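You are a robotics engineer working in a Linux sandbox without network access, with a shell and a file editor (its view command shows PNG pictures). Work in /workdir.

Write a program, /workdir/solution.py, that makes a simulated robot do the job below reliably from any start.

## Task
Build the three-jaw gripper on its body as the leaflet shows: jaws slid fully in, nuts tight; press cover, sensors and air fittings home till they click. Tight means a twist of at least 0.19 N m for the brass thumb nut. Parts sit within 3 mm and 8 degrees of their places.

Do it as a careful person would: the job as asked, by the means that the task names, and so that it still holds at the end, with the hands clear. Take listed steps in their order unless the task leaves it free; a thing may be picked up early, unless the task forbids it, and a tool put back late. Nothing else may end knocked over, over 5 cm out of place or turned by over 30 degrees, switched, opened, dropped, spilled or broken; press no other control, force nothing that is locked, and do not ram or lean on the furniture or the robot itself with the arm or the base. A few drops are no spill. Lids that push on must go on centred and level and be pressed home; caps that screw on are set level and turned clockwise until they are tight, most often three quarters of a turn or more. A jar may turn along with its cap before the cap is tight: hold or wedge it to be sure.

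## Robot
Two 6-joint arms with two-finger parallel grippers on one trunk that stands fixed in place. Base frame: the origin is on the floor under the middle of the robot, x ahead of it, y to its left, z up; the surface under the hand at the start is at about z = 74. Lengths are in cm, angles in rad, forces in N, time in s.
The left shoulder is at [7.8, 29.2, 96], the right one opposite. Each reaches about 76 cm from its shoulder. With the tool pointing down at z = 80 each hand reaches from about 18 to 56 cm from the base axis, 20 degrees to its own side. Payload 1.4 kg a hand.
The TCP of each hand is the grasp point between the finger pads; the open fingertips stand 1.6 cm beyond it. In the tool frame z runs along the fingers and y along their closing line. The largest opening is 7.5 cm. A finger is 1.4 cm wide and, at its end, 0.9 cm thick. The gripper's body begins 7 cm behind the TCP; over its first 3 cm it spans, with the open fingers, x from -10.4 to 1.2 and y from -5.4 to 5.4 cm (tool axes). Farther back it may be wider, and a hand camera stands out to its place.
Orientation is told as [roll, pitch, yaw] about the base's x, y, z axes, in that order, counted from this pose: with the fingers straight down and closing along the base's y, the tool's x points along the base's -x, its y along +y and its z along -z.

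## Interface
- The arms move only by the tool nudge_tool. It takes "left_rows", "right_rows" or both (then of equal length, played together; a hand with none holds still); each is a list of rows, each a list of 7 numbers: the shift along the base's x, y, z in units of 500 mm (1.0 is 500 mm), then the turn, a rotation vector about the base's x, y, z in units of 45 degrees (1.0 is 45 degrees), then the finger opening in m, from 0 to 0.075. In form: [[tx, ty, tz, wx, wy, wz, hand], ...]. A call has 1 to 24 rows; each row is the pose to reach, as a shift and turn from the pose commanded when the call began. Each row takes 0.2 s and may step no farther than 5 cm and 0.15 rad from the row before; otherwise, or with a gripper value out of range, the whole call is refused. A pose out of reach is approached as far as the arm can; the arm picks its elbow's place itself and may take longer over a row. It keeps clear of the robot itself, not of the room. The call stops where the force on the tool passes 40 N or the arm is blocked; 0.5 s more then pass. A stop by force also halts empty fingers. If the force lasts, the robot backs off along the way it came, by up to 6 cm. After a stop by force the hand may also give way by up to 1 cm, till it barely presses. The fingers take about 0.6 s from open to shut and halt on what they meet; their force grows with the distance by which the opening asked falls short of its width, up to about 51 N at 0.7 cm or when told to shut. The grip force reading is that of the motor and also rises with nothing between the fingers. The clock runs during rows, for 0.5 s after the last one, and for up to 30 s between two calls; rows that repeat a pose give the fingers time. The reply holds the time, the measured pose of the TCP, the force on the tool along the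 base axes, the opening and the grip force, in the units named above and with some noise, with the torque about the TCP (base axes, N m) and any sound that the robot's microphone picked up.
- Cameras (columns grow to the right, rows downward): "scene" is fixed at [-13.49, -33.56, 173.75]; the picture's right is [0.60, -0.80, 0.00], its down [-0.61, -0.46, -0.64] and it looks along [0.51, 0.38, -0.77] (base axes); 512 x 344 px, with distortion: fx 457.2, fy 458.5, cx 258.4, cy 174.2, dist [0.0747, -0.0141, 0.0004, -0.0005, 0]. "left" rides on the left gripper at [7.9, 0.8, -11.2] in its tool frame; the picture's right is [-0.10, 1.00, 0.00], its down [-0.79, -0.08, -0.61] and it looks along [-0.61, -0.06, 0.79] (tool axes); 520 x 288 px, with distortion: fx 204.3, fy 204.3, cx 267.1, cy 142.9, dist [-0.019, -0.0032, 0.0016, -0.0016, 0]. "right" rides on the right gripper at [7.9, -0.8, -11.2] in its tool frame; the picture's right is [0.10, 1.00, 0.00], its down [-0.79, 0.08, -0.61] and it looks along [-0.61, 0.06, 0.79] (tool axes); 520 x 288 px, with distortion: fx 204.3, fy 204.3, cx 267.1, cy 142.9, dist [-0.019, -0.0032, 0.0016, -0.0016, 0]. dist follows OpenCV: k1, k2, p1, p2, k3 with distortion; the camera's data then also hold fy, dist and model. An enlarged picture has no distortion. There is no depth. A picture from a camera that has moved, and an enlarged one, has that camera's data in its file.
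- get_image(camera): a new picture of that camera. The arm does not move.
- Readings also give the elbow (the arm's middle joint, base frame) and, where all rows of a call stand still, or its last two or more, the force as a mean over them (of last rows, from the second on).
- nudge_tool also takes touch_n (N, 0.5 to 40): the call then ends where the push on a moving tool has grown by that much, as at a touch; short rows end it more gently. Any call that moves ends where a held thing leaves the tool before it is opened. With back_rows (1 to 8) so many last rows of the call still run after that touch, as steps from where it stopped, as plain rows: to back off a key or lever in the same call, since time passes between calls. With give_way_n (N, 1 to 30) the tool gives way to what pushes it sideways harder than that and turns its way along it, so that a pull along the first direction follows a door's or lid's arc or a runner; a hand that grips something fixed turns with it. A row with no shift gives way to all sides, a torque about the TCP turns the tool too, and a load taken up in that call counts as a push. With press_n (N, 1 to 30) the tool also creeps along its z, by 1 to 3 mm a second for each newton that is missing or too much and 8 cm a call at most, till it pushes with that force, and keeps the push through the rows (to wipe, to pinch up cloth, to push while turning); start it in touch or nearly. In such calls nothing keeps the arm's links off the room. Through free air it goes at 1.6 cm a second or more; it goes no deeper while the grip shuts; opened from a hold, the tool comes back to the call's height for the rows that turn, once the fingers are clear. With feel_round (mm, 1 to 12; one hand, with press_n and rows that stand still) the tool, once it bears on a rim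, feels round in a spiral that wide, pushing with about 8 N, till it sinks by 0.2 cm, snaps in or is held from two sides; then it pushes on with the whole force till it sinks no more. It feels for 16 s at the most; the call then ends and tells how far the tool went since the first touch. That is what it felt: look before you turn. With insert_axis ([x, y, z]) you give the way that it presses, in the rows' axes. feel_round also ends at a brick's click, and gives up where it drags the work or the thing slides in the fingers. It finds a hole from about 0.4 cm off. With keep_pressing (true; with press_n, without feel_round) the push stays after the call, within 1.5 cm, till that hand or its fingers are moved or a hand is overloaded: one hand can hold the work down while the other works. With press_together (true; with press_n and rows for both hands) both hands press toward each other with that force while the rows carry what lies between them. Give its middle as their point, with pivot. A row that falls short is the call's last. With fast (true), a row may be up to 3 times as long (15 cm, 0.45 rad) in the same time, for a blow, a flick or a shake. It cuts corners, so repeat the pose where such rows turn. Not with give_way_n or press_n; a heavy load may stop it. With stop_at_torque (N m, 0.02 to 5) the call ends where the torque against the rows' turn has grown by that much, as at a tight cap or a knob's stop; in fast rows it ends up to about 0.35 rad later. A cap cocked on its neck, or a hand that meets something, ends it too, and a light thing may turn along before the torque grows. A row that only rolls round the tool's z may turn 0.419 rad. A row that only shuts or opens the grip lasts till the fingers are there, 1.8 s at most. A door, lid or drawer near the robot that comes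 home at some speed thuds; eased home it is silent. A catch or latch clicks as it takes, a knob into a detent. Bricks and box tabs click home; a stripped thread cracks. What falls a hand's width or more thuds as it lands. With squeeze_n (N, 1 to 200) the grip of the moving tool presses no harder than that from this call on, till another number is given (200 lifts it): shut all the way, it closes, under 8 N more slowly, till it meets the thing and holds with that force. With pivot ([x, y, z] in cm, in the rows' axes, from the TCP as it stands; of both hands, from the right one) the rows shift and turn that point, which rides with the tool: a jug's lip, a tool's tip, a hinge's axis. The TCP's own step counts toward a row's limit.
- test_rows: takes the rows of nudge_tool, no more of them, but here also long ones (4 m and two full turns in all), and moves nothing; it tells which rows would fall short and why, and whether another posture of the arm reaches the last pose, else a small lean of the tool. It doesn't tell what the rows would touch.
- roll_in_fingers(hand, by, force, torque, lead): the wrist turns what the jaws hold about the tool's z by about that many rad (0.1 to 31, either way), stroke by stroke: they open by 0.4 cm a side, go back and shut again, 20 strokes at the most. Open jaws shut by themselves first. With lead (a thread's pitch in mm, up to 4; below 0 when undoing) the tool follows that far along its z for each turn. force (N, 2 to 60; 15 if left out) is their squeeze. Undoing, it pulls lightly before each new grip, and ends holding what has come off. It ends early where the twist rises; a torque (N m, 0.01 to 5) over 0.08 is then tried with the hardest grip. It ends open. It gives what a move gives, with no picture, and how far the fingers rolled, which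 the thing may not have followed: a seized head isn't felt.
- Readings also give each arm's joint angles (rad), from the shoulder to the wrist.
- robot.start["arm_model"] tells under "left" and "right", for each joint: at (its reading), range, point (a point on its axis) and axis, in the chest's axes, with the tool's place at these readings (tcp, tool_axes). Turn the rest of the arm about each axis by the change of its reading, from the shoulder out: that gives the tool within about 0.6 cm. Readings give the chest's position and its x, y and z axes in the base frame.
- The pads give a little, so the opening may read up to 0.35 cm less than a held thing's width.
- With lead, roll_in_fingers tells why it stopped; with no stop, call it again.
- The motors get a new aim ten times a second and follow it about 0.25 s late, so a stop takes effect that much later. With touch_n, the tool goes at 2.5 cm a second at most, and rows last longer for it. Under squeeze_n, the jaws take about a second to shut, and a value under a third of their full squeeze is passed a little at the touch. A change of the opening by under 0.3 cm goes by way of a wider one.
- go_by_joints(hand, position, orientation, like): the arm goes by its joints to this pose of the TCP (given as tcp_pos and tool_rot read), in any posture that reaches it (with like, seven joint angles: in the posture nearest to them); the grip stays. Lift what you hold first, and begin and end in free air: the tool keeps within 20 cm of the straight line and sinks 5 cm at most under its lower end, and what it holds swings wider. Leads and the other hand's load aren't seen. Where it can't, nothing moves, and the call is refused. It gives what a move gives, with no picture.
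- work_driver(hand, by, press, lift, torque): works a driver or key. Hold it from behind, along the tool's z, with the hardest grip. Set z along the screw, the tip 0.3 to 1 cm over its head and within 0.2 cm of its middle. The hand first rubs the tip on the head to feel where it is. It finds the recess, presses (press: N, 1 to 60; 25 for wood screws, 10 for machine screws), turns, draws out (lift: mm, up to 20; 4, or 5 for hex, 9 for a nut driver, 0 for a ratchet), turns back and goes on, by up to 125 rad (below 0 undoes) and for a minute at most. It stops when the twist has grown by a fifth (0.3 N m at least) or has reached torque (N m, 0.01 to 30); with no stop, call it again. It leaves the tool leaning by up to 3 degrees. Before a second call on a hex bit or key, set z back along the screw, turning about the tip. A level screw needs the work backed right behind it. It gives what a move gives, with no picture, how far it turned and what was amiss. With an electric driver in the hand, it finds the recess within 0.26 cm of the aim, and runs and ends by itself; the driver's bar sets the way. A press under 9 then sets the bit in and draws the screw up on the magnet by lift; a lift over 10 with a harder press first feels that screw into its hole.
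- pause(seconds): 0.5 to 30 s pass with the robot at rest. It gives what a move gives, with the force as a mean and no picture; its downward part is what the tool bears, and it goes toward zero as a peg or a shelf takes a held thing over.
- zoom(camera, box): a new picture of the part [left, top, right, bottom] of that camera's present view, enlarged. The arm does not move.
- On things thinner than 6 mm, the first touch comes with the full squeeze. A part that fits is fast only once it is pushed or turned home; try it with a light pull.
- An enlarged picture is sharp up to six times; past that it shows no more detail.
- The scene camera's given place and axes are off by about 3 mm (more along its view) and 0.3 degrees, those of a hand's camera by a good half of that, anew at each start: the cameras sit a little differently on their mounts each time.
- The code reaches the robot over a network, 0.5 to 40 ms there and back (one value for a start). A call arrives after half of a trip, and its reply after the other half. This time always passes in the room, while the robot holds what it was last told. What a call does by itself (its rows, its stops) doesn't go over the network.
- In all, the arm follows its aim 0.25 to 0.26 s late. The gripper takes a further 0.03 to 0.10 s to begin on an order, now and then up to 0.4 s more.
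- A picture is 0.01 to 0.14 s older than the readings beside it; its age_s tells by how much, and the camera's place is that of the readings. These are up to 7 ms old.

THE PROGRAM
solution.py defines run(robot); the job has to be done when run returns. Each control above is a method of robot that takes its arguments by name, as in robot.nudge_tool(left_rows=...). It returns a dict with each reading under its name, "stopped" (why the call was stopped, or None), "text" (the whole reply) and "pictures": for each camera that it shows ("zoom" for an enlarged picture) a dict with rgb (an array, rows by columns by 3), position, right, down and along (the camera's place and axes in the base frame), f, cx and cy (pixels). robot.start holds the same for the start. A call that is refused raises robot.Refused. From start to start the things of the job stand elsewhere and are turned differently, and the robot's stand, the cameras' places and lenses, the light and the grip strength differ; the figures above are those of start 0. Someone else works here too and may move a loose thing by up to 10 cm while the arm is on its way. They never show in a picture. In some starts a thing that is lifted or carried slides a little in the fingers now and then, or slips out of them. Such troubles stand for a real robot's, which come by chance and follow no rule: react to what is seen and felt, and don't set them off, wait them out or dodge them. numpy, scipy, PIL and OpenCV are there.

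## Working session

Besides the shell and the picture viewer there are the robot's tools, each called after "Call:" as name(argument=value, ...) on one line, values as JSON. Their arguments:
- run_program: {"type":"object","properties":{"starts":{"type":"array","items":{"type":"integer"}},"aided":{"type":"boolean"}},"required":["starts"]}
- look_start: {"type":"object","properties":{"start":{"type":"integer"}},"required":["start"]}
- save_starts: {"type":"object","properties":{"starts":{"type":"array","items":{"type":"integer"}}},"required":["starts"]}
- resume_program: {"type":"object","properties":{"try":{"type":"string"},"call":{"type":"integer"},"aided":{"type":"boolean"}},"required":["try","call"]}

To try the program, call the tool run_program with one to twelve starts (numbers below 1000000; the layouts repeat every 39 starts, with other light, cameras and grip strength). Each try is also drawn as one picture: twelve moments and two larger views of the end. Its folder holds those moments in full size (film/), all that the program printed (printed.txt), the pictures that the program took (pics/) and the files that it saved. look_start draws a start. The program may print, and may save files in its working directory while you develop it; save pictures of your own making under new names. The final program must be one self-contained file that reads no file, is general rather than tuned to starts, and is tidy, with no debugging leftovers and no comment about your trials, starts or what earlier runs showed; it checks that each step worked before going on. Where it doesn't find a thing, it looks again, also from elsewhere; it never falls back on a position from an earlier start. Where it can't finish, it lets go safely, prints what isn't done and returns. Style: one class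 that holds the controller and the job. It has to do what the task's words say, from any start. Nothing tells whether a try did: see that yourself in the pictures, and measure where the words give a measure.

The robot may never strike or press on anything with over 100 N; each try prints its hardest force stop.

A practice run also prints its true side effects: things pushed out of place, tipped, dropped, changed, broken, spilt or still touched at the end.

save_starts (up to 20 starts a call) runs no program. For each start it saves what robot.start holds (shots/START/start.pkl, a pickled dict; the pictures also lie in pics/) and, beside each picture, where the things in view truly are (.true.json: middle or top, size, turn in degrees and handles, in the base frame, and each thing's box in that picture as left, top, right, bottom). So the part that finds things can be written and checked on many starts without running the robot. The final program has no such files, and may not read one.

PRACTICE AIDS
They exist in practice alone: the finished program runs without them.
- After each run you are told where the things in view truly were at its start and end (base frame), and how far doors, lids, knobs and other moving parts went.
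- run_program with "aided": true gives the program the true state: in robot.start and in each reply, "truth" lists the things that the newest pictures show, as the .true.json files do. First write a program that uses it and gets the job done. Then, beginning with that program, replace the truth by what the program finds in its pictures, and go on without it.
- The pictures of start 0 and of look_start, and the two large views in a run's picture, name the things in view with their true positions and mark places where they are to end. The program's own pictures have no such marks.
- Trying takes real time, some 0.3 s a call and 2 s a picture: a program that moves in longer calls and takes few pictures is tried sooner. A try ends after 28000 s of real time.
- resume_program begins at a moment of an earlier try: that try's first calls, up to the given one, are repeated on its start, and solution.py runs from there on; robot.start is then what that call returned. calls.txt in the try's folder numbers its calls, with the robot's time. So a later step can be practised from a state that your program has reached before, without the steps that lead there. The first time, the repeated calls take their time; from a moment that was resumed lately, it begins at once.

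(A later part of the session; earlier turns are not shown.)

```bash
cd /workdir; cat src/f_map.py
```

```text
    # ---- keeping track of the loose parts

    def colours(self, view):
        tone = table_tone(view, self.things())
        if tone is not None:
            self.table[view.name] = tone
        return colour_maps(view, self.table.get(view.name, np.array([0.08, -0.25, 4.9])))

    def inspect(self, arm, colour, place, expected=None):
        """Enlarges a place and tells which part of this colour is there, as this camera has it, or None.

        A part that is expected there may be told by its edges alone."""
        view = self.look(arm, place[None], 3.6 if colour in ("grey", "orange", "blue") else 2.6)
        things = self.things(expected)
        likeness, known = self.colours(view)[colour], open_ground(view, colour, things)
        near = sorted(blobs(view, likeness * known, 0.6), key=lambda blob: norm(blob[1] - place))[:2]
        found = [identify(view, likeness, known, colour, uv, 0.3 * span, self.floor, things)
                 for uv, spot, span in near if norm(spot - place) < 4.5]
        alike = paint(view, [(p.kind.shape, p.T) for p in self.built], [colour])
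        found = [part for part in found if part and part.score > (0.33 if colour == "grey" else 0.27)
                 and alike[paint(view, [(part.kind.shape, part.T)], [colour]) > 0].mean() < 0.4]
        if expected and not any(part.kind is expected.kind for part in found):
            T, support = follow(view, expected, 0.3, things)
            self.log("by edges", expected.kind.name, support)
            found += [Rec(kind=expected.kind, T=T, rest=-1, score=support)] * (support > 0.62)
        found = [part for part in found if expected and part.kind is expected.kind] or found
        self.show(view, "inspect", [(p.kind.shape, p.T) for p in found], [(p.kind.name, p.rest, round(p.score, 2)) for p in found])
        return min(found, key=lambda part: norm(part.T[:2, 3] - place[:2]), default=None)

    def enter(self, part):
        """Puts a part on the list of loose ones, in place of any that it overlaps."""
        middle = apply(part.T, part.kind.shape.middle)
        same = [p for p in self.loose if norm((apply(p.T, p.kind.shape.middle) - middle)[:2])
                < (1.9 if p.kind.colour == part.kind.colour else 0.8)]
        self.loose = [p for p in self.loose if p not in same] + [part]
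        return part

    def scan(self, arm):
        """Takes a wide picture, drops the parts that are gone and looks closely at what is new."""
        view = self.look(arm)
        maps = self.colours(view)
        for part in list(self.loose):
            shape, colour = part.kind.shape, part.kind.colour
            mine = paint(view, [(shape, part.T)], [colour]) > 0
            others = paint(view, view.covers + self.things(part)) > 0
            if mine.sum() > 60 and inside(view, pixels(view, apply(part.T, shape.points))).all():
                if others[mine].mean() < 0.2 and maps[colour][mine & ~others].mean() < 0.12:
                    self.loose.remove(part)
        for colour, likeness in maps.items():
            known = open_ground(view, colour, self.things())
            known *= 1 - grown(paint(view, [(p.kind.shape, p.T) for p in self.loose
                                            if colour in p.kind.shape.colours]), 5)
            for _, place, _ in blobs(view, likeness * known, 2.5 if colour == "grey" else 0.8):
                if norm(place[:2] - view.T[:2, 3]) < 1.7 * (view.T[2, 3] - TABLE) + 4:
                    part = self.inspect(arm, colour, place)
                    if part:
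                        self.enter(part)
        self.show(view, "scan", [(p.kind.shape, p.T) for p in self.loose], len(self.loose))

    def missing(self, kind):
        return kind.count - sum(part.kind is kind for part in self.built + self.loose)

    def survey(self, kinds, shift=0.0):
        """Looks over the table, place by place, till none of these kinds is missing."""
        x = self.body[0, 3] + shift
        places = [(-14, 12), (10, 12), (-14, 36), (8, 36), (-22, 24), (18, 26), (-4, 48)]
        for arm in sorted(self.arms, key=lambda a: a.parked):
            side = np.sign(arm.base[1])
            for k, (dx, y) in enumerate(places):
                if not any(self.missing(kind) > 0 for kind in kinds):
                    return
                poses, joints = self.viewpoints(arm, np.array([max(x + dx, 24), side * (y + shift), TABLE]), 31,
                                                (-0.4, -0.2, 0, 0.2, 0.4, 0.6))
                if len(poses) and self.visit(arm, poses[np.argmin(0.5 * np.abs(joints[:, 5]) - poses[:, 2, 0])]):
                    self.scan(arm)

    def mark_field(self):
        """Notes the area that the things stand in. Only there is the table known to be."""
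        corners = [apply(T, shape.points)[:, :2] for shape, T in self.things() if shape is not STAND]
        self.field = cv2.convexHull(np.vstack(corners).astype(np.float32))

    # ---- planning grips

    def grips(self, kind):
        """Poses of the tool in the part's frame, with the widths to pinch and how little each is liked."""
        poses, widths, dislike = [], [], []
        for point, width, turns, pitches in kind.holds:
            turns = turns or ([0.0] if kind.axial else np.arange(0, 2 * np.pi, np.pi / 12))
            for pitch in np.radians(pitches):
                these = tool_at(np.array(point), leaning(np.array(turns), pitch), PAD)
                these = these[distance(apply(these, hand_points(width + 0.4)), [(kind.shape, np.eye(4))]) > -0.12]
                poses += list(these)
                widths += [width] * len(these)
                dislike += [min(2.5 * (pitch - 0.25) ** 2, 2.5 + 0.2 * abs(pitch))] * len(these)
        return Rec(poses=np.array(poses), widths=np.array(widths), dislike=np.array(dislike))

    def options(self, kind, grips, places, spare, part=None, now=None, slack=0.0):
        """For each arm and grip, the cost and the tool's pose of the best way to hold the part at its places.

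        The first place is where the fingers open or shut, the others lie on the way there. It costs to come near
        other things or the end of the arm's reach, and to have something between the camera and the part."""
        things, loose = self.things(part), [(p.kind.shape, p.T) for p in self.loose if p is not part]
        spins = about(2, np.radians(np.arange(0, 360, 360 if not kind.axial else 10 if len(grips.poses) > 1 else 2)))
        poses = np.array(places)[:, None, None] @ spins[None, None] @ grips.poses[None, :, None]
        level = np.abs(poses[0, ..., 2, 1]) < 0.3
        reach = np.array([backward(arm, poses)[1].min(0) for arm in self.arms]) + slack / 5
        tried = level & (reach.max(0) > 0.08) & (apply(poses[0], CAMERA)[..., 2] > TABLE + 1.5)
        room, berth, sight = np.full((3, *tried.shape), -1.0)
        for width in np.unique(grips.widths):
            these = tried & (grips.widths == width)[:, None]
            if these.any():
                room[these] = slack + np.min([self.clearance(None, P[these], width + spare, things, 1.5) for P in poses], 0)
                berth[these] = distance(apply(poses[0][these], hand_points(round(width + spare, 1))), loose, 2.5)
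                pad, eye = apply(poses[0][these], PAD)[:, None], apply(poses[0][these], CAMERA)[:, None]
                rays = [pad + np.linspace(0.14, 0.8, 10)[:, None] * (eye + up * UP - pad) for up in (0, 5)]
                sight[these] = distance(np.hstack(rays), things, 1.0)
        cost = (0.15 / np.maximum(room, 0.02) + 0.8 / np.maximum(berth, 0.2) - 0.3 + 5 * poses[0, ..., 2, 1] ** 2
                + 2 * np.clip(0.6 - sight, 0, 1) + 0.08 / np.maximum(reach - 0.05, 0.01)
                + np.where((room > 0.02) & (reach > 0.08), 0, np.inf))
        for arm_cost, arm in zip(cost, self.arms):
            for X in arm.shunned:
                apart = norm(poses[0, ..., :3, 3] - X[:3, 3], axis=2) / 6 + norm(poses[0, ..., :3, :3] - X[:3, :3], axis=(2, 3))
                arm_cost += 4 * np.maximum(1 - apart, 0)
        if now:
            cost += 0.2 * norm(poses[0, ..., :3, :3] - now.take[:3, :3], axis=(2, 3))
            cost[[arm is not now.arm for arm in self.arms]] += 1
        best = cost.argmin(2)
        return cost.min(2), poses[0][np.arange(len(grips.poses)), best]

    def spots(self, kind, rests, but=None, falls=((0.0, 0.0),)):
        """Free places on the table where a part can be set down in these rests, to be gripped anew.

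        Where the hand cannot get low enough, the part is let go from a height and at a tilt out of falls."""
        places = np.array([(x, y, TABLE + 1) for x in range(24, 60, 2) for y in range(-36, 37, 2)
                           if cv2.pointPolygonTest(self.field, (x, y), True) > -0.5])
        merit = np.minimum(distance(places[:, None], self.things(but), 9.0), 0.7 * (places[:, 0] - 17))
        far = np.array([norm(places[:, :2] - base[:2], axis=1) for base in ARM_BASE.values()])
        both = merit - 0.4 * np.maximum(far.max(0) - 46, 0)
        chosen = {both.argmax(), np.where(norm(places - places[both.argmax()], axis=1) > 8, both, -99).argmax()}
        chosen |= {(merit - 0.2 * np.abs(reach - 40)).argmax() for reach in far}
        spots = []
        for place, rest, (height, share) in product([places[k] for k in chosen if merit[k] > 4], rests, falls):
            for yaw in [0] if kind.axial and abs(rest[2, 2]) > 0.99 and not share else np.arange(8) * np.pi / 4:
                T = pose((*(place - apply(about(2, yaw) @ rest, kind.shape.middle))[:2], TABLE), yaw * UP)
                spots += [Rec(kind=kind, seat=None, T=T @ rest, way=rise(T @ release),
                              price=2 * height + 4 * share + (rest[2, 2] < 0.99))
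                          for release in releases(kind, rest, height, share)]
        return spots

    def plan(self, parts, goals, now=None):
        """The first leg of the cheapest way to bring one of the parts to one of the goals, or None.

        If one grip won't do, the way leads over free spots. With `now`, the plan under way, its pose is preferred."""
        kind, but = parts[0].kind, parts[0]
        grips = self.grips(kind)
        slack = 0.15 if now else 0.0
        takes = [self.options(kind, grips, rise(part.T), 1.2, part, now, slack) for part in parts]
        if not any(np.isfinite(cost).any() for cost, _ in takes):
            return None
        ends = [Rec(goal=goal, put=self.options(kind, grips, goal.way, 0.9, but if now else None, None, slack),
                    onward=goal.price) for goal in goals]
        upright, fallen, regrips = kind.rests[:1], kind.rests[1:], {}
        for rests, falls, enough in (([], [], 4), (upright, [(0, 0)], 12), (upright, [(1, 0), (1, 0.35), (0.8, 0.7)], 15),
                                     (fallen, [(0, 0), (1, 0)], 25), (fallen, [(1, 0.55)], 0)):
            for spot in self.spots(kind, rests, but, falls):
                put, key = self.options(kind, grips, spot.way, 1.2, but), spot.T.tobytes()
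                if np.isfinite(put[0]).any():
                    regrips[key] = regrips.get(key) or self.options(kind, grips, rise(spot.T), 1.2, but)
                    ends.append(Rec(goal=spot, put=put, take=regrips[key], onward=np.inf))
            for _ in range(4):
                onward = np.min([end.put[0] + end.onward for end in ends], 0) + grips.dislike
                for end in ends[len(goals):]:
                    end.onward = (end.take[0] + onward).min() + end.goal.price + 2.5
            cost = np.array([[take[0] + end.put[0] + grips.dislike + end.onward for end in ends] for take in takes])
            if now or cost.min() < enough:
                break
        p, e, a, g = np.unravel_index(cost.argmin(), cost.shape)
        if np.isfinite(cost.min()):
            return Rec(cost=cost.min(), arm=self.arms[a], part=parts[p], goal=ends[e].goal, width=grips.widths[g],
                       take=takes[p][1][a, g], put=ends[e].put[1][a, g])
        return None

    # ---- taking

    def vantage(self, arm, part, hover, used):
        """The hovering pose, or else another, from which the camera looks down on all of the part. Poses near the
        used ones are avoided."""
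        middle, whole = apply(part.T, part.kind.shape.middle), self.cameras[arm.hand]
        points = (apply(part.T, part.kind.shape.points) - middle) * 1.2 + middle
        points, things = points[::len(points) // 40 + 1], self.things(part)
        others = [X for away, aside in ((19, 0), (23, 0), (23, 7 * np.sign(40 - middle[0])), (30, 0))
                  for X in self.viewpoints(arm, middle + (aside, 0, 0), away, (-0.4, -0.1, 0.2, 0.45))[0]]

        def merit(X):
            view = Rec(T=X @ arm.mount, K=whole.K, size=whole.size)
            covers = [(fingers(round(arm.opening, 1)), X), *things]
            shown = (inside(view, pixels(view, points), 12) & ~hidden(view, points, covers)).mean()
            ray = unit(view.T[:3, 3] - middle)
            alike = max([norm(ray - unit(apply(P, CAMERA) - middle)) < 0.35 for P in used], default=0)
            return (min(shown, 0.85) - 1.5 * max(0.66 - ray[2], ray[2] - 0.96, 0) - 0.4 * alike + 0.08 * (X is hover)
                    - 0.02 * norm(X[:3, :3] - hover[:3, :3]) - 0.012 * max(norm(view.T[:3, 3] - middle) - 23, 0))

        return max([hover, *others], key=merit)

    def find_again(self, arm, part, hover):
        """Looks at a listed part from close by, from up to three sides. Returns it as it lies now."""
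        kind, used = part.kind, []
        for _ in range(3):
            used.append(self.vantage(arm, part, hover, used))
            if not self.visit(arm, used[-1]):
                continue
            self.scan(arm)
            near = [(norm(apply(p.T, kind.shape.middle) - apply(part.T, kind.shape.middle)), p)
                    for p in self.loose if p.kind is kind]
            away, listed = min(near, key=lambda pair: pair[0], default=(np.inf, None))
            if away < 12:
                part = listed
                self.loose.remove(listed)
            seen = self.inspect(arm, kind.colour, apply(part.T, kind.shape.middle), part)
            if seen and self.enter(seen).kind is kind:
                for other in [p for p in self.loose if p is not seen and norm(p.T[:2, 3] - seen.T[:2, 3]) < 7]:
                    again = self.inspect(arm, other.kind.colour, apply(other.T, other.kind.shape.middle), other)
                    if again and again.kind is other.kind and norm(again.T[:3, 3] - other.T[:3, 3]) < 1.5:
                        other.T = again.T
                return seen
        raise Trouble(f"the {kind.name} is no longer where it was")

    def over(self, plan, gap):
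        """The plan's gripping pose, lifted till the fingers' pads are this far over the part."""
        top = apply(plan.part.T, plan.part.kind.shape.points)[:, 2].max()
        return lift(max(gap, top + gap - apply(plan.take, PAD)[2])) @ plan.take

    def approach(self, plan):
        """Looks at the plan's part again and brings the hand over it. Returns the plan that then holds."""
        for _ in range(3):
            arm, kind = plan.arm, plan.part.kind
            self.grip(arm, plan.width + 1.2)
            part = self.find_again(arm, plan.part, self.over(plan, 4.0))
            plan = self.plan([part], [plan.goal], plan)
            if plan is None:
                raise Trouble(f"the {kind.name} cannot be gripped as planned")
            if plan.arm is arm:
                arm.opening, hover = min(plan.width + 1.2, 7.5), self.over(plan, 4.0)
                away = twist(inv(arm.tool) @ hover)
                (self.move if norm(away[:3]) < 3.5 and norm(away[3:]) < 0.5 else self.travel)(arm, hover)
                if self.reaches(arm, plan.take):
                    return plan
                arm.shunned.append(plan.take)
                raise Trouble(f"the robot's stand is in the way to the {kind.name}")
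        raise Trouble(f"no steady view of the {kind.name}")

    def refit(self, arm, part, slack):
        """The pose of a part that lies between or before the open fingers, as the hand's camera now has it."""
        view = self.look(arm, apply(part.T, part.kind.shape.points), 0.5)
        T, support = follow(view, part, slack, self.things(part))
        self.show(view, "between", [(part.kind.shape, T)], support, T[:3, 3] - part.T[:3, 3], twist(inv(part.T) @ T)[3:])
        if support < 0.3:
            self.loose = [p for p in self.loose if p is not part]
            raise Trouble(f"the {part.kind.name} has been moved")
        return T

    def close_on(self, plan):
        """Comes down round the plan's part, aiming anew on the way, and shuts the fingers on it."""
        arm, part, kind = plan.arm, plan.part, plan.part.kind
        pinch = apply(inv(part.T) @ plan.take, PAD)
        self.move(arm, self.over(plan, 1.3), speed=6)
        part.T = self.refit(arm, part, 0.3)
        aim = tool_at(apply(part.T, pinch), plan.take, PAD)
        self.move(arm, pose((aim[:3, 3] - plan.take[:3, 3]) * (1, 1, 0)) @ forward(arm, arm.aim), lift(0.5) @ aim, speed=5)
        self.reach(arm, aim)
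        held = inv(arm.tool) @ self.refit(arm, part, 0.1)
        self.pinch(arm, plan.width, kind)
        held = pose((0, -apply(held, pinch)[1], 0)) @ righted(held, pinch, held[:3, 2] * (1, 0, 1))
        arm.held = Rec(kind=kind, T=held, width=plan.width, pinch=pinch, doubt=0.0)

    def pinch(self, arm, width, kind):
        self.grip(arm, 0, 2, squeeze_n=200)
        self.log("gripped", kind.name, arm.hand, arm.width, width, "pitch", np.degrees(np.arcsin(-arm.tool[2, 0])))
        if not -0.45 < arm.width - width < 0.2:
            raise Trouble(f"the fingers did not close on the {kind.name}")

    def take(self, plan):
        """Grips the plan's part and lifts it. Returns the plan that it came to."""
        try:
            plan = self.approach(plan)
            self.close_on(plan)
        except self.faults:
            plan.arm.shunned.append(plan.take)
            raise
        self.loose.remove(plan.part)
        self.move(plan.arm, lift(5) @ plan.take)
        return plan

    def measure_held(self, arm):
        """Finds the part between the fingers afresh, searching more widely where it is not found as it was.

        It counts as tilted in them only where that fits clearly better."""
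        held = arm.held
        if not self.still_held(arm):
            raise Trouble(f"the {held.kind.name} has slipped out of the fingers")
        grip = pose(held.pinch, np.arctan2(-held.T[1, 0], held.T[1, 1]) * UP)
        shape, last = mesh(placed(held.kind.shape.solids, inv(grip))), arm.tool @ held.T @ grip
        firm, free = np.array([(0.2, 0.1, 0.2, 0.003, 0.004, 0.06), (0.3, 0.15, 0.3, 0.01, 0.08, 0.1)])
        others, found = self.things(), []

        def merit(fit):
            return fit[1] - (abs((inv(arm.tool) @ fit[0])[1, 3]) > 0.4)

        for margin, drops, tilts, spins in ((0.6, [0], (0, -0.12, 0.12), [0]),
                                            (1.6, [0], np.arange(-0.75, 0.8, 0.15), (0, -0.3, 0.3)),
                                            (2.8, (0.8, 1.6, 2.4, 3.2), np.arange(-0.4, 0.5, 0.2), [0])):
            view = self.look(arm, apply(last, shape.points), margin)
            view.covers = view.covers[:1]
            turned = [lift(-drop) @ last @ about(1, tilt) @ about(2, spin)
                      for drop, tilt, spin in product(drops, tilts, spins if held.kind is JAW else [0])]
            guesses = slide(view, shape, turned, 30 if any(drops) else 50 + 40 * margin, others, keep=int(2 + 2 * margin))
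            fits = [track(view, shape, T, free, others, (10, 7, 4, 3, 2)) for T in [last] + guesses]
            tilted = polish(view, shape, max(fits, key=merit)[0], free, others)
            slid = righted(tilted[0], np.zeros(3), last[:3, 2])
            straight = max([polish(view, shape, T, firm, others) for T in (last, slid)], key=merit)
            found.append(tilted if merit(tilted) > merit(straight) + 0.06 else straight)
            T, support = best = max(found, key=merit)
            self.show(view, "held", [(shape, found[-1][0])], found[-1][1], tilted[1], twist(inv(last) @ found[-1][0]), (inv(arm.tool) @ found[-1][0])[:3, 3])
            if merit(best) > (0.48 if norm(T[:3, 3] - last[:3, 3]) < 0.6 else 0.7):
                break
        if merit(best) < 0.33:
            held.doubt = 3.2
            raise Trouble(f"the {held.kind.name} is not recognised in the fingers")
        held.T = inv(arm.tool) @ T @ inv(grip)
        if norm(apply(held.T, held.pinch) - PAD) > 1.3:
            held.doubt = 0.8
            raise Trouble(f"the {held.kind.name} has slid in the fingers")

    def holding_at(self, arm, place):
        """The tool's pose that brings the held part to a place; a round part keeps its turn."""
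        now = forward(arm, arm.aim) @ arm.held.T
        if arm.held.kind.axial:
            place = pose(place[:3, 3] - now[:3, 3]) @ righted(now, np.zeros(3), place[:3, 2])
        return place @ inv(arm.held.T)

    def carry(self, arm, *places, **options):
        poses = [self.holding_at(arm, place) for place in places]
        if backward(arm, np.array(poses))[1].min() < 0.01:
            raise Trouble(f"the {arm.held.kind.name} is held so that its place is out of reach")
        self.move(arm, *poses, **options)

    def off(self, arm, place, point=(0, 0, 0)):
        """How far a point of the held part is from where it is to be, along the place's axes."""
        return apply(inv(place) @ arm.tool @ arm.held.T, np.array(point, float)) - point

    def bring(self, arm, goals):
        """Carries the held part to just over the goal that suits its grip best. Returns that goal."""
        held, k = arm.held, self.arms.index(arm)
        grip = Rec(poses=inv(held.T)[None], widths=np.array([held.width]))
        ways = [(*[x[k, 0] for x in self.options(held.kind, grip, goal.way, 0.7, slack=0.2)], goal) for goal in goals]
        cost, put, goal = min(ways, key=lambda way: way[0] + way[2].price, default=(np.inf, None, None))
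        self.log("bring", cost, goal and goal.way[0][:3, 3])
        if not np.isfinite(cost):
            raise Trouble(f"the {held.kind.name} is held so that it cannot be put in")
        self.travel(arm, goal.way[-1] @ inv(goal.way[0]) @ put)
        return goal

    def relax(self, arm):
        """Aims the joints where they are, so that the hand no longer pushes on anything."""
        self.move(arm, arm.tool)

    def let_go(self, arm, spare=0.9, away=4.5):
        """Opens the fingers and lifts the hand off."""
        width, arm.held = arm.held.width if arm.held else arm.width, None
        self.grip(arm, width + spare, 2)
        self.move(arm, lift(away / 2) @ arm.tool, raised(arm, arm.tool, away), speed=5)

    def set_down(self, arm, spot):
        self.scan(arm)
        if distance(apply(spot.way[0], spot.kind.shape.points)[None], self.things())[0] < 1.5:
            raise Trouble("something has been put on the free spot")
        doubt = arm.held.doubt
        self.settle(arm, self.holding_at(arm, lift(0.7 + doubt) @ spot.way[0]))
        for depth in np.arange(0.3 - doubt, 1.2, 0.4):
            self.carry(arm, lift(-depth) @ spot.way[0], speed=1.5)
            self.log("set down", (arm.tool @ arm.held.T)[:3, 3] - spot.way[0][:3, 3], arm.force)
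            if (arm.tool @ arm.held.T)[2, 3] - spot.way[0][2, 3] > 0.35 + 0.1 * doubt - depth:
                break
        self.relax(arm)
        self.enter(Rec(kind=spot.kind, T=spot.T))
        self.let_go(arm, 1.2)

    def show(self, *a):
        pass

    def log(self, *a):
        pass
```

```bash
cd /workdir; cat src/g_skills.py
```

```text
    # ---- seeing the work

    def stack(self, slot):
        return [part for part in self.built if slot is not None and part.goal.slot == slot]

    def find_stack(self, view, B, stack):
        """The pose of a jaw with what is on it, which may have slid out of its slot a little."""
        foot, shift = stack[0].goal.seat, B @ inv(self.body)
        shape = mesh([s for p in stack for s in placed(p.kind.shape.solids, inv(foot) @ p.goal.seat)])
        others = [(BODY, B)] + [(p.kind.shape, shift @ p.T) for p in self.loose + self.built if p not in stack]
        last = (inv(self.body @ foot) @ stack[0].T)[0, 3]
        T, support = B @ foot, 0.0
        for out in sorted(np.arange(0, 3.3, 0.25), key=lambda x: abs(x - last)):
            fit = track(view, shape, B @ foot @ pose((out, 0, 0)), (0.3, 0.06, 0.04, 0.005, 0.005, 0.015), others,
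                        (6, 4, 3, 2), 3)
            T, support = max((T, support), fit, key=lambda f: f[1])
            if support > 0.7 and abs(out - last) > 0.25:
                break
        self.show(view, "stack", [(shape, T)], support, twist(inv(B @ foot) @ T))
        if support < 0.25:
            raise Trouble("a jaw is not seen well")
        for part in stack:
            part.T = inv(shift) @ T @ inv(foot) @ part.goal.seat
        return T

    def sight(self, arm, goal):
        """Looks at a goal. Returns the view, and the body's and the seat's pose as this view has them."""
        marks = [apply(goal.seat, (0, 0, 0)), apply(goal.seat, (0, 0, goal.entry))]
        marks += [BODY_TOP * UP] * (goal.slot is not None)
        view = self.look(arm, apply(self.body, np.array(marks)), 3.5)
        stack = self.stack(goal.slot)
        firm = [part for part in self.built if part.goal.done and part not in stack]
        work = mesh(BODY.solids + [s for p in firm for s in placed(p.kind.shape.solids, inv(self.body) @ p.T)])
        others = [(p.kind.shape, p.T) for p in self.loose + self.built if p not in firm]
        fits = [track(view, work, T, (0.3, 0.3, 0.3, 0.01, 0.01, 0.01), others, (8, 5, 3, 2, 2), prior=self.body)
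                for T in [self.body] + slide(view, work, [self.body], 40, others)]
        B, support = max(fits, key=lambda fit: fit[1] - 0.1 * norm(fit[0][:3, 3] - self.body[:3, 3]))
        self.show(view, "body", [(work, B)], support, twist(inv(self.body) @ B))
        if support < 0.38:
            raise Trouble("the body is not seen well")
        below = [part for part in stack if part.goal is not goal]
        if not below:
            return view, B, B @ goal.seat
        return view, B, self.find_stack(view, B, below) @ inv(below[0].goal.seat) @ goal.seat

    def locate(self, arm, part):
        """Finds a part that has been put in. Returns its pose as the view has it, and its twist from its seat."""
        goal, shape = part.goal, part.kind.shape
        view, B, seat = self.sight(arm, goal)
        others = [(other, B @ inv(self.body) @ T) for other, T in self.things(part)]
        shifts = [(x, 0, 0) for x in np.arange(0, 4.1, 0.4)] if part.kind is JAW else [
            (0, 0, z) for z in np.arange(0, goal.entry + 0.1, 0.35)]
        fits = [track(view, shape, T, (0.15, 0.15, 0.2, 0.04, 0.04, 0.08), others, (8, 5, 3, 2, 2), 3)
                for T in seat @ pose(shifts)]
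        T, support = max(fits, key=lambda fit: fit[1] - 0.03 * norm(fit[0][:3, 3] - seat[:3, 3]))
        miss = twist(inv(seat) @ T) * (1, 1, 1, 1, 1, not part.kind.axial)
        self.show(view, "done", [(shape, T)], part.kind.name, support, miss)
        if support < 0.35:
            return None, None
        part.T = self.body @ inv(B) @ T
        return T, miss

    def view_of(self, goal, turn):
        """Brings a camera to see a goal; each turn gives another view. Returns the arm."""
        middle = apply(self.body @ goal.seat, (0, 0, 1.0))
        choices = [(abs(q[5] - 0.7 * (-1) ** turn * (turn > 0)) + 0.05 * norm(middle - arm.base), arm, X)
                   for arm in self.arms for away in (18, 21, 24)
                   for X, q in zip(*self.viewpoints(arm, middle, away, (0.2, 0.35, 0.5)))]
        if not choices:
            raise Trouble(f"no view of the {goal.kind.name}")
        _, arm, X = min(choices, key=lambda choice: choice[0])
        self.travel(arm, X)
        return arm

    # ---- putting parts in

    def line_up(self, arm, goal, over):
        """Measures the held part and its seat, and comes to rest with the part at this pose from the seat."""
        self.measure_held(arm)
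        seat = self.sight(arm, goal)[2]
        self.carry(arm, seat @ over, speed=6, shake=1.0)
        self.measure_held(arm)
        return self.sight(arm, goal)[2]

    def view_error(self, arm, seat, sunk):
        """A camera errs mostly along its view. Tells where to aim across the seat, if the held part seems to have
        sunk this far into what it stands on, and which way the view runs."""
        ray = seat[:3, :3].T @ arm.tool[:3, :3] @ unit(PAD - CAMERA)
        return 0.6 * np.clip(sunk + 0.08, -0.45, 0.3) * ray[:2] / min(ray[2], -0.5), unit(ray[:2])

    def dips(self, arm, goal):
        """Dips the held part at its hole or stud again and again, each time allowing for the last miss.

        Whenever it may have entered, this yields the seat and the pose that the part was aimed at."""
        for steps in ([(0, 0), (0, 0), (0.15, 0), (-0.15, 0)], [(0, 0), (0, 0.13), (0, -0.13), (0.28, 0)],
                      [(0, 0), (0.14, 0.14), (0.14, -0.14), (-0.28, 0)]):
            seat, shift, sunk = self.line_up(arm, goal, lift(goal.entry + 0.8)), np.zeros(3), -0.08
            for along, across in steps:
                middle, (x, y) = self.view_error(arm, seat, sunk)
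                mouth = seat @ pose((*(middle + (along * x - across * y, along * y + across * x)), goal.entry))
                for _ in range(3):
                    self.carry(arm, mouth @ pose(shift + 0.7 * UP), mouth @ pose(shift - 0.7 * UP), speed=1.5)
                    *miss, sunk = self.off(arm, mouth)
                    self.log("dip", (along, across), np.r_[middle, miss, sunk])
                    if sunk < (-0.12 if goal.kind is NUT else -0.34) or norm(miss) < 0.09:
                        yield seat, mouth @ pose(shift - 0.7 * UP)
                    if norm(miss) < 0.09:
                        break
                    shift[:2] -= 0.6 * np.clip(miss, -0.4, 0.4)
            self.carry(arm, seat @ lift(goal.entry + 2.0), speed=4)
        raise Trouble(f"the {goal.kind.name} does not go in")

    def enter_hole(self, arm, goal, push, depth):
        """Finds the hole or stud, so that the held part sinks this deep under this push. Returns the seat."""
        for seat, aim in self.dips(arm, goal):
            self.carry(arm, aim @ lift(min(0.35 - depth, -0.15)), speed=1.5, force=-push * UP)
            self.log("probe", self.off(arm, seat @ lift(goal.entry)))
            if self.off(arm, seat)[2] < goal.entry - depth:
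                return seat

    def lower_in(self, arm, goal):
        """Lowers the held part into the bore or onto a stud, and lets it go."""
        seat = self.enter_hole(arm, goal, *((0.0, 0.36) if goal.kind is RING else (1.0, 0.7)))
        force = seat[:3, :3] @ (-0.5 * (goal.slot is not None), 0, -1.5)
        for k in range(9):
            height = self.off(arm, seat)[2]
            if height < goal.release + 0.05:
                break
            self.carry(arm, seat @ lift(max(height - 1.5, goal.release - 0.1)), speed=2, force=force, shake=0.5 * (k > 3))
            self.log("lower", self.off(arm, seat))
        if self.off(arm, seat)[2] > goal.release + 0.6:
            raise Trouble(f"the {goal.kind.name} sticks on its way down")
        self.relax(arm)
        self.let_go(arm)

    def press_in(self, arm, goal):
        """Presses the held part in, harder and harder, till it clicks."""
        self.clicked = False
        seat = self.enter_hole(arm, goal, *((1.0, 0.55) if goal.kind is COVER else (6.0, 0.68)))
        for push in (4, 7, 10, 14, 18, 22, 25)[goal.kind is not COVER:]:
            if self.clicked:
                break
            self.carry(arm, seat @ lift(max(self.off(arm, seat)[2] - 0.3, 0)), speed=2, force=-push * UP)
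            self.log("press", push, self.off(arm, seat))
        if not self.clicked:
            raise Trouble(f"the {goal.kind.name} does not click")
        goal.clicked = True
        self.relax(arm)
        self.let_go(arm)

    def push_jaw(self, arm, seat):
        """Slides the held jaw on till it is home. The push is aimed at its foot, so that it doesn't tilt and jam.
        Returns how far out it then seems."""
        inward = -seat[:3, 0]
        for k in range(8):
            out = self.off(arm, seat)[0]
            last = out < 0.9
            self.carry(arm, seat @ pose((max(out - 1.5, 0), 0, 0)), speed=1.5, force=inward * (3 if last else 2),
                       shake=0.6 * (last or k > 3))
            self.log("push", self.off(arm, seat), twist(inv(seat) @ arm.tool @ arm.held.T)[3:])
            if last and self.off(arm, seat)[0] < 0.1:
                break
        for push in (1.5, 0.5):
            self.move(arm, arm.tool, force=push * inward)
        return self.off(arm, seat)[0]

    def shove(self, arm, seat, force, face, shake=0.6):
        """Pushes the held jaw from where it is. Tells whether its nose has passed the body's face."""
        self.carry(arm, seat @ pose(self.off(arm, seat) - (0.1, 0, 0)), speed=1.5, force=seat[:3, :3] @ force, shake=shake)
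        self.log("shove", force, self.off(arm, seat, NOSE), twist(inv(seat) @ arm.tool @ arm.held.T)[3:])
        return self.off(arm, seat, NOSE)[0] < face - 0.45

    def find_slot(self, arm, seat, asides):
        """Feels with the held jaw's nose for the body's face, down it for the ledge, and along that for the slot.
        Tells whether the nose is in."""
        self.carry(arm, seat @ pose((MOUTH, 0, 0.45)), seat @ pose((FACE - 0.6, 0, 0.45)), speed=1.5)
        face = max(self.off(arm, seat, NOSE)[0], FACE - 0.4)
        self.carry(arm, seat @ pose((face - 0.3, 0, -0.5)), speed=1.5, force=seat[:3, :3] @ (-0.5, 0, -1.5))
        _, _, ledge = self.off(arm, seat, NOSE)
        middle, shift, tried = self.view_error(arm, seat, ledge)[0][1], 0.0, []
        self.log("land", face, self.off(arm, seat, NOSE), middle)
        if not -0.75 < ledge < 0.6:
            return False
        for aside in middle + np.array(asides):
            if any(abs(aside - y) < 0.1 for y in tried):
                continue
            for _ in range(3):
                out, y, _ = self.off(arm, seat, NOSE)
                if abs(y - aside) < 0.09 or out < face - 0.3:
                    break
                spot = seat @ pose((face + 0.3, aside + shift, ledge))
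                self.carry(arm, spot @ lift(0.6), spot @ pose((-0.3, 0, 0.3)), spot @ pose((-0.6, 0, -0.4)), speed=1.5)
                shift -= 0.6 * np.clip(self.off(arm, seat, NOSE)[1] - aside, -0.4, 0.4)
                self.log("hop", aside, self.off(arm, seat, NOSE))
            if self.shove(arm, seat, (-4, 0, -2.5), face):
                return True
            tried.append(self.off(arm, seat, NOSE)[1])
        return any(self.shove(arm, seat, (-3, side, -3), face, 0.8) for side in (2, -2, 3, -3, 4.5, -4.5))

    def slide_in(self, arm, goal):
        """Sets the held jaw's nose in its slot and slides the jaw home."""
        for asides in ((0, 0.22, -0.22), (0, 0.2, -0.2, 0.42, -0.42), (0.1, -0.1, 0.32, -0.32, 0.55, -0.55)):
            seat = self.line_up(arm, goal, pose((MOUTH + 0.2, 0, 0.7)))
            if self.find_slot(arm, seat, asides):
                self.measure_held(arm)
                if self.off(arm, seat, NOSE)[0] < FACE - 0.3 and self.push_jaw(arm, seat) < 1.5:
                    self.let_go(arm, 1.0)
                    return
            self.back_out(arm, goal)
        raise Trouble("the jaw does not enter its slot")

    def start_nut(self, arm, goal):
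        """Sets the held nut level on its stud, starts it on the thread and lets it go."""
        for seat, _ in self.dips(arm, goal):
            self.measure_held(arm)
            seat = self.sight(arm, goal)[2]
            miss = self.off(arm, seat)
            self.log("perch", miss)
            across = seat[:3, :2] @ miss[:2] @ arm.tool[:3, 1]
            if abs(across) < 0.14 and norm(miss[:2]) < min(0.2, goal.entry + 0.03 - miss[2]):
                poses = pose(seat[:3, 3]) @ about(2, -np.arange(0, 1.3, 0.2)) @ pose(-seat[:3, 3]) @ arm.tool
                free = np.cumprod(backward(arm, poses)[1] > 0.03).astype(bool)
                self.move(arm, arm.tool, *poses[free], force=seat[:3, :3] @ (-0.5, 0, -2))
                self.relax(arm)
                self.let_go(arm, 1.2, 3.0)
                return

    def back_out(self, arm, goal):
        """Takes the held part out of its slot or hole, or off its stud."""
        seat = self.body @ goal.seat
        self.relax(arm)
        out, _, height = self.off(arm, seat)
        if goal.kind is JAW and height < 1 and out < MOUTH + 0.5:
            self.move(arm, pose((MOUTH + 0.6 - out) * seat[:3, 0]) @ arm.tool, speed=2, force=1.5 * seat[:3, 0])
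        self.move(arm, lift(max(goal.entry + 2.5 - height, 0.5)) @ arm.tool, speed=3)

    # ---- finishing what has been put in

    def regrip(self, part):
        """Grips a part that is on the body. Returns the arm."""
        grips = self.grips(part.kind)
        cost, poses = self.options(part.kind, grips, rise(part.T), 1.2, part)
        a, g = np.unravel_index((cost + grips.dislike).argmin(), cost.shape)
        if not np.isfinite(cost[a, g]):
            raise Trouble(f"the {part.kind.name} cannot be gripped again")
        plan = Rec(arm=self.arms[a], part=part, take=poses[a, g], width=grips.widths[g])
        plan.arm.opening = plan.width + 1.2
        self.travel(plan.arm, lift(5) @ plan.take)
        self.close_on(plan)
        return plan.arm

    def slide_home(self, slot):
        """Grips the topmost part on a jaw and pushes the jaw fully in."""
        stack = self.stack(slot)
        arm = self.regrip(stack[-1])
        width, arm.held = arm.held.width, None
        view, B, seat = self.sight(arm, stack[0].goal)
        arm.held = Rec(kind=JAW, T=inv(arm.tool) @ self.find_stack(view, B, stack), width=width)
        try:
            self.push_jaw(arm, seat)
        finally:
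            self.let_go(arm, 1.2)
        return arm

    def stroke(self, arm, nut):
        """The longest free clockwise sweep of the tool round a nut, as turns of the tool a tenth of a rad apart."""
        best, things = [], self.things(nut)
        for pitch in (0.15, 0.0, 0.3, -0.15, 0.45, 0.6, 0.75, -0.3):
            turns = leaning(-np.arange(0, 4 * np.pi, 0.1), pitch)
            poses = tool_at(apply(nut.T, NUT_GRIP) + np.array([[[0, 0, 3]], [[0, 0, 0]]]), turns, PAD)
            free = (backward(arm, poses)[1].min(0) > 0.13) & (self.clearance(None, poses[1], 3.7, things) > 0.5)
            for first, last in np.flatnonzero(np.diff(np.r_[0, free, 0])).reshape(-1, 2):
                best = turns[first:last] if last - first > len(best) + 3 else best
        return best

    def turn_nut(self, arm, poses, inward, pace, idle):
        """One stroke with the nut gripped, in pieces that get short once the twist grows. Idle collects the
        readings of the free turning. Returns how many of the poses were used, and whether the nut is tight."""
        done, twists = 0, [0.0] * 8
        while done < len(poses) - 1:
            piece = poses[done + 1:done + 1 + pace]
            done += len(piece)
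            self.move(arm, *piece, force=0.7 * inward - UP)
            reading = (arm.torque + np.cross(arm.tool[:3, 3] - apply(arm.tool, PAD), arm.force) / 100)[2]
            twists.append(reading - np.median(idle))
            self.log("twist", done, reading, twists[-1]) if twists[-1] > 0.09 else None
            if min(twists[-2:]) > 2 * TIGHT or min(twists[-3:]) > 1.45 * TIGHT or np.median(twists[-8:]) > 1.3 * TIGHT:
                return done, True
            if twists[-1] > 0.1:
                pace = 1
            else:
                idle.append(reading)
                pace = max(pace, 3)
        return done, False

    def tighten(self, nut):
        """Turns a nut down stroke by stroke till it is tight on its sleeve. Returns the arm."""
        arm, turns = max(((arm, self.stroke(arm, nut)) for arm in self.arms),
                         key=lambda choice: len(choice[1]) * (1.0 if choice[0].parked else 1.3))
        self.log("stroke", arm.hand, len(turns), len(turns) and np.degrees(np.arcsin(-turns[0][2, 0])))
        if len(turns) < 5:
            raise Trouble("there is no room to turn a nut")
        inward, idle = -(self.body @ nut.goal.seat)[:3, 0], [0.1] * 3
        arm.opening = 3.7
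        self.travel(arm, tool_at(apply(nut.T, NUT_GRIP) + 3 * UP, turns[0], PAD))
        for _ in range(600 // len(turns)):
            T, miss = self.locate(arm, nut)
            if T is None or norm(miss[:2]) > 0.4:
                raise Trouble("the nut is not seen on its stud")
            poses = tool_at(apply(T, NUT_GRIP), turns, PAD)
            self.reach(arm, poses[0])
            self.pinch(arm, NUT.holds[0][1], NUT)
            done, tight = self.turn_nut(arm, poses, inward, 13 if miss[2] > 0.3 else 3, idle)
            if tight and miss[2] < 0.4:
                for push in (2.5, 1.5, 0.5):
                    self.move(arm, arm.tool, force=push * inward)
                self.let_go(arm, 1.3, 3.0)
                nut.tight = True
                return arm
            if tight:
                self.move(arm, *poses[done::-1])
                done = 0
            self.relax(arm)
            self.grip(arm, 3.7, 2)
            self.move(arm, *poses[done::-1])
        raise Trouble("a nut does not get tight")

    def finish(self, part, arm=None):
        """Checks a part that has been put in and does one thing that it still needs. Returns the arm that did it,
        or None if nothing is left to do."""
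        goal = part.goal
        for turn in range(3):
            arm = self.view_of(goal, turn) if turn or arm is None else arm
            T, miss = self.locate(arm, part)
            if T is not None or goal.clicked:
                break
        else:
            self.built.remove(part)
            raise Trouble(f"the {part.kind.name} is not in its place")
        if part.kind is NUT and not part.tight and norm(miss[:2]) < 0.4:
            return self.tighten(part)
        if goal.clicked or part.kind is JAW or part.tight or (
                goal.skill != self.press_in and norm(miss[:3]) < 0.3 and norm(miss[3:]) < 0.13):
            out = (inv(self.body @ goal.seat) @ self.stack(goal.slot)[0].T)[0, 3] if goal.slot is not None else 0.0
            if out > (0.18 if part.kind in (JAW, NUT) else 0.6):
                return self.slide_home(goal.slot)
            part.T = self.body @ goal.seat @ pose((max(out, 0), 0, 0))
            return None
        arm = self.regrip(part)
        self.built.remove(part)
        self.put_in(arm, goal, True)
        return arm
```

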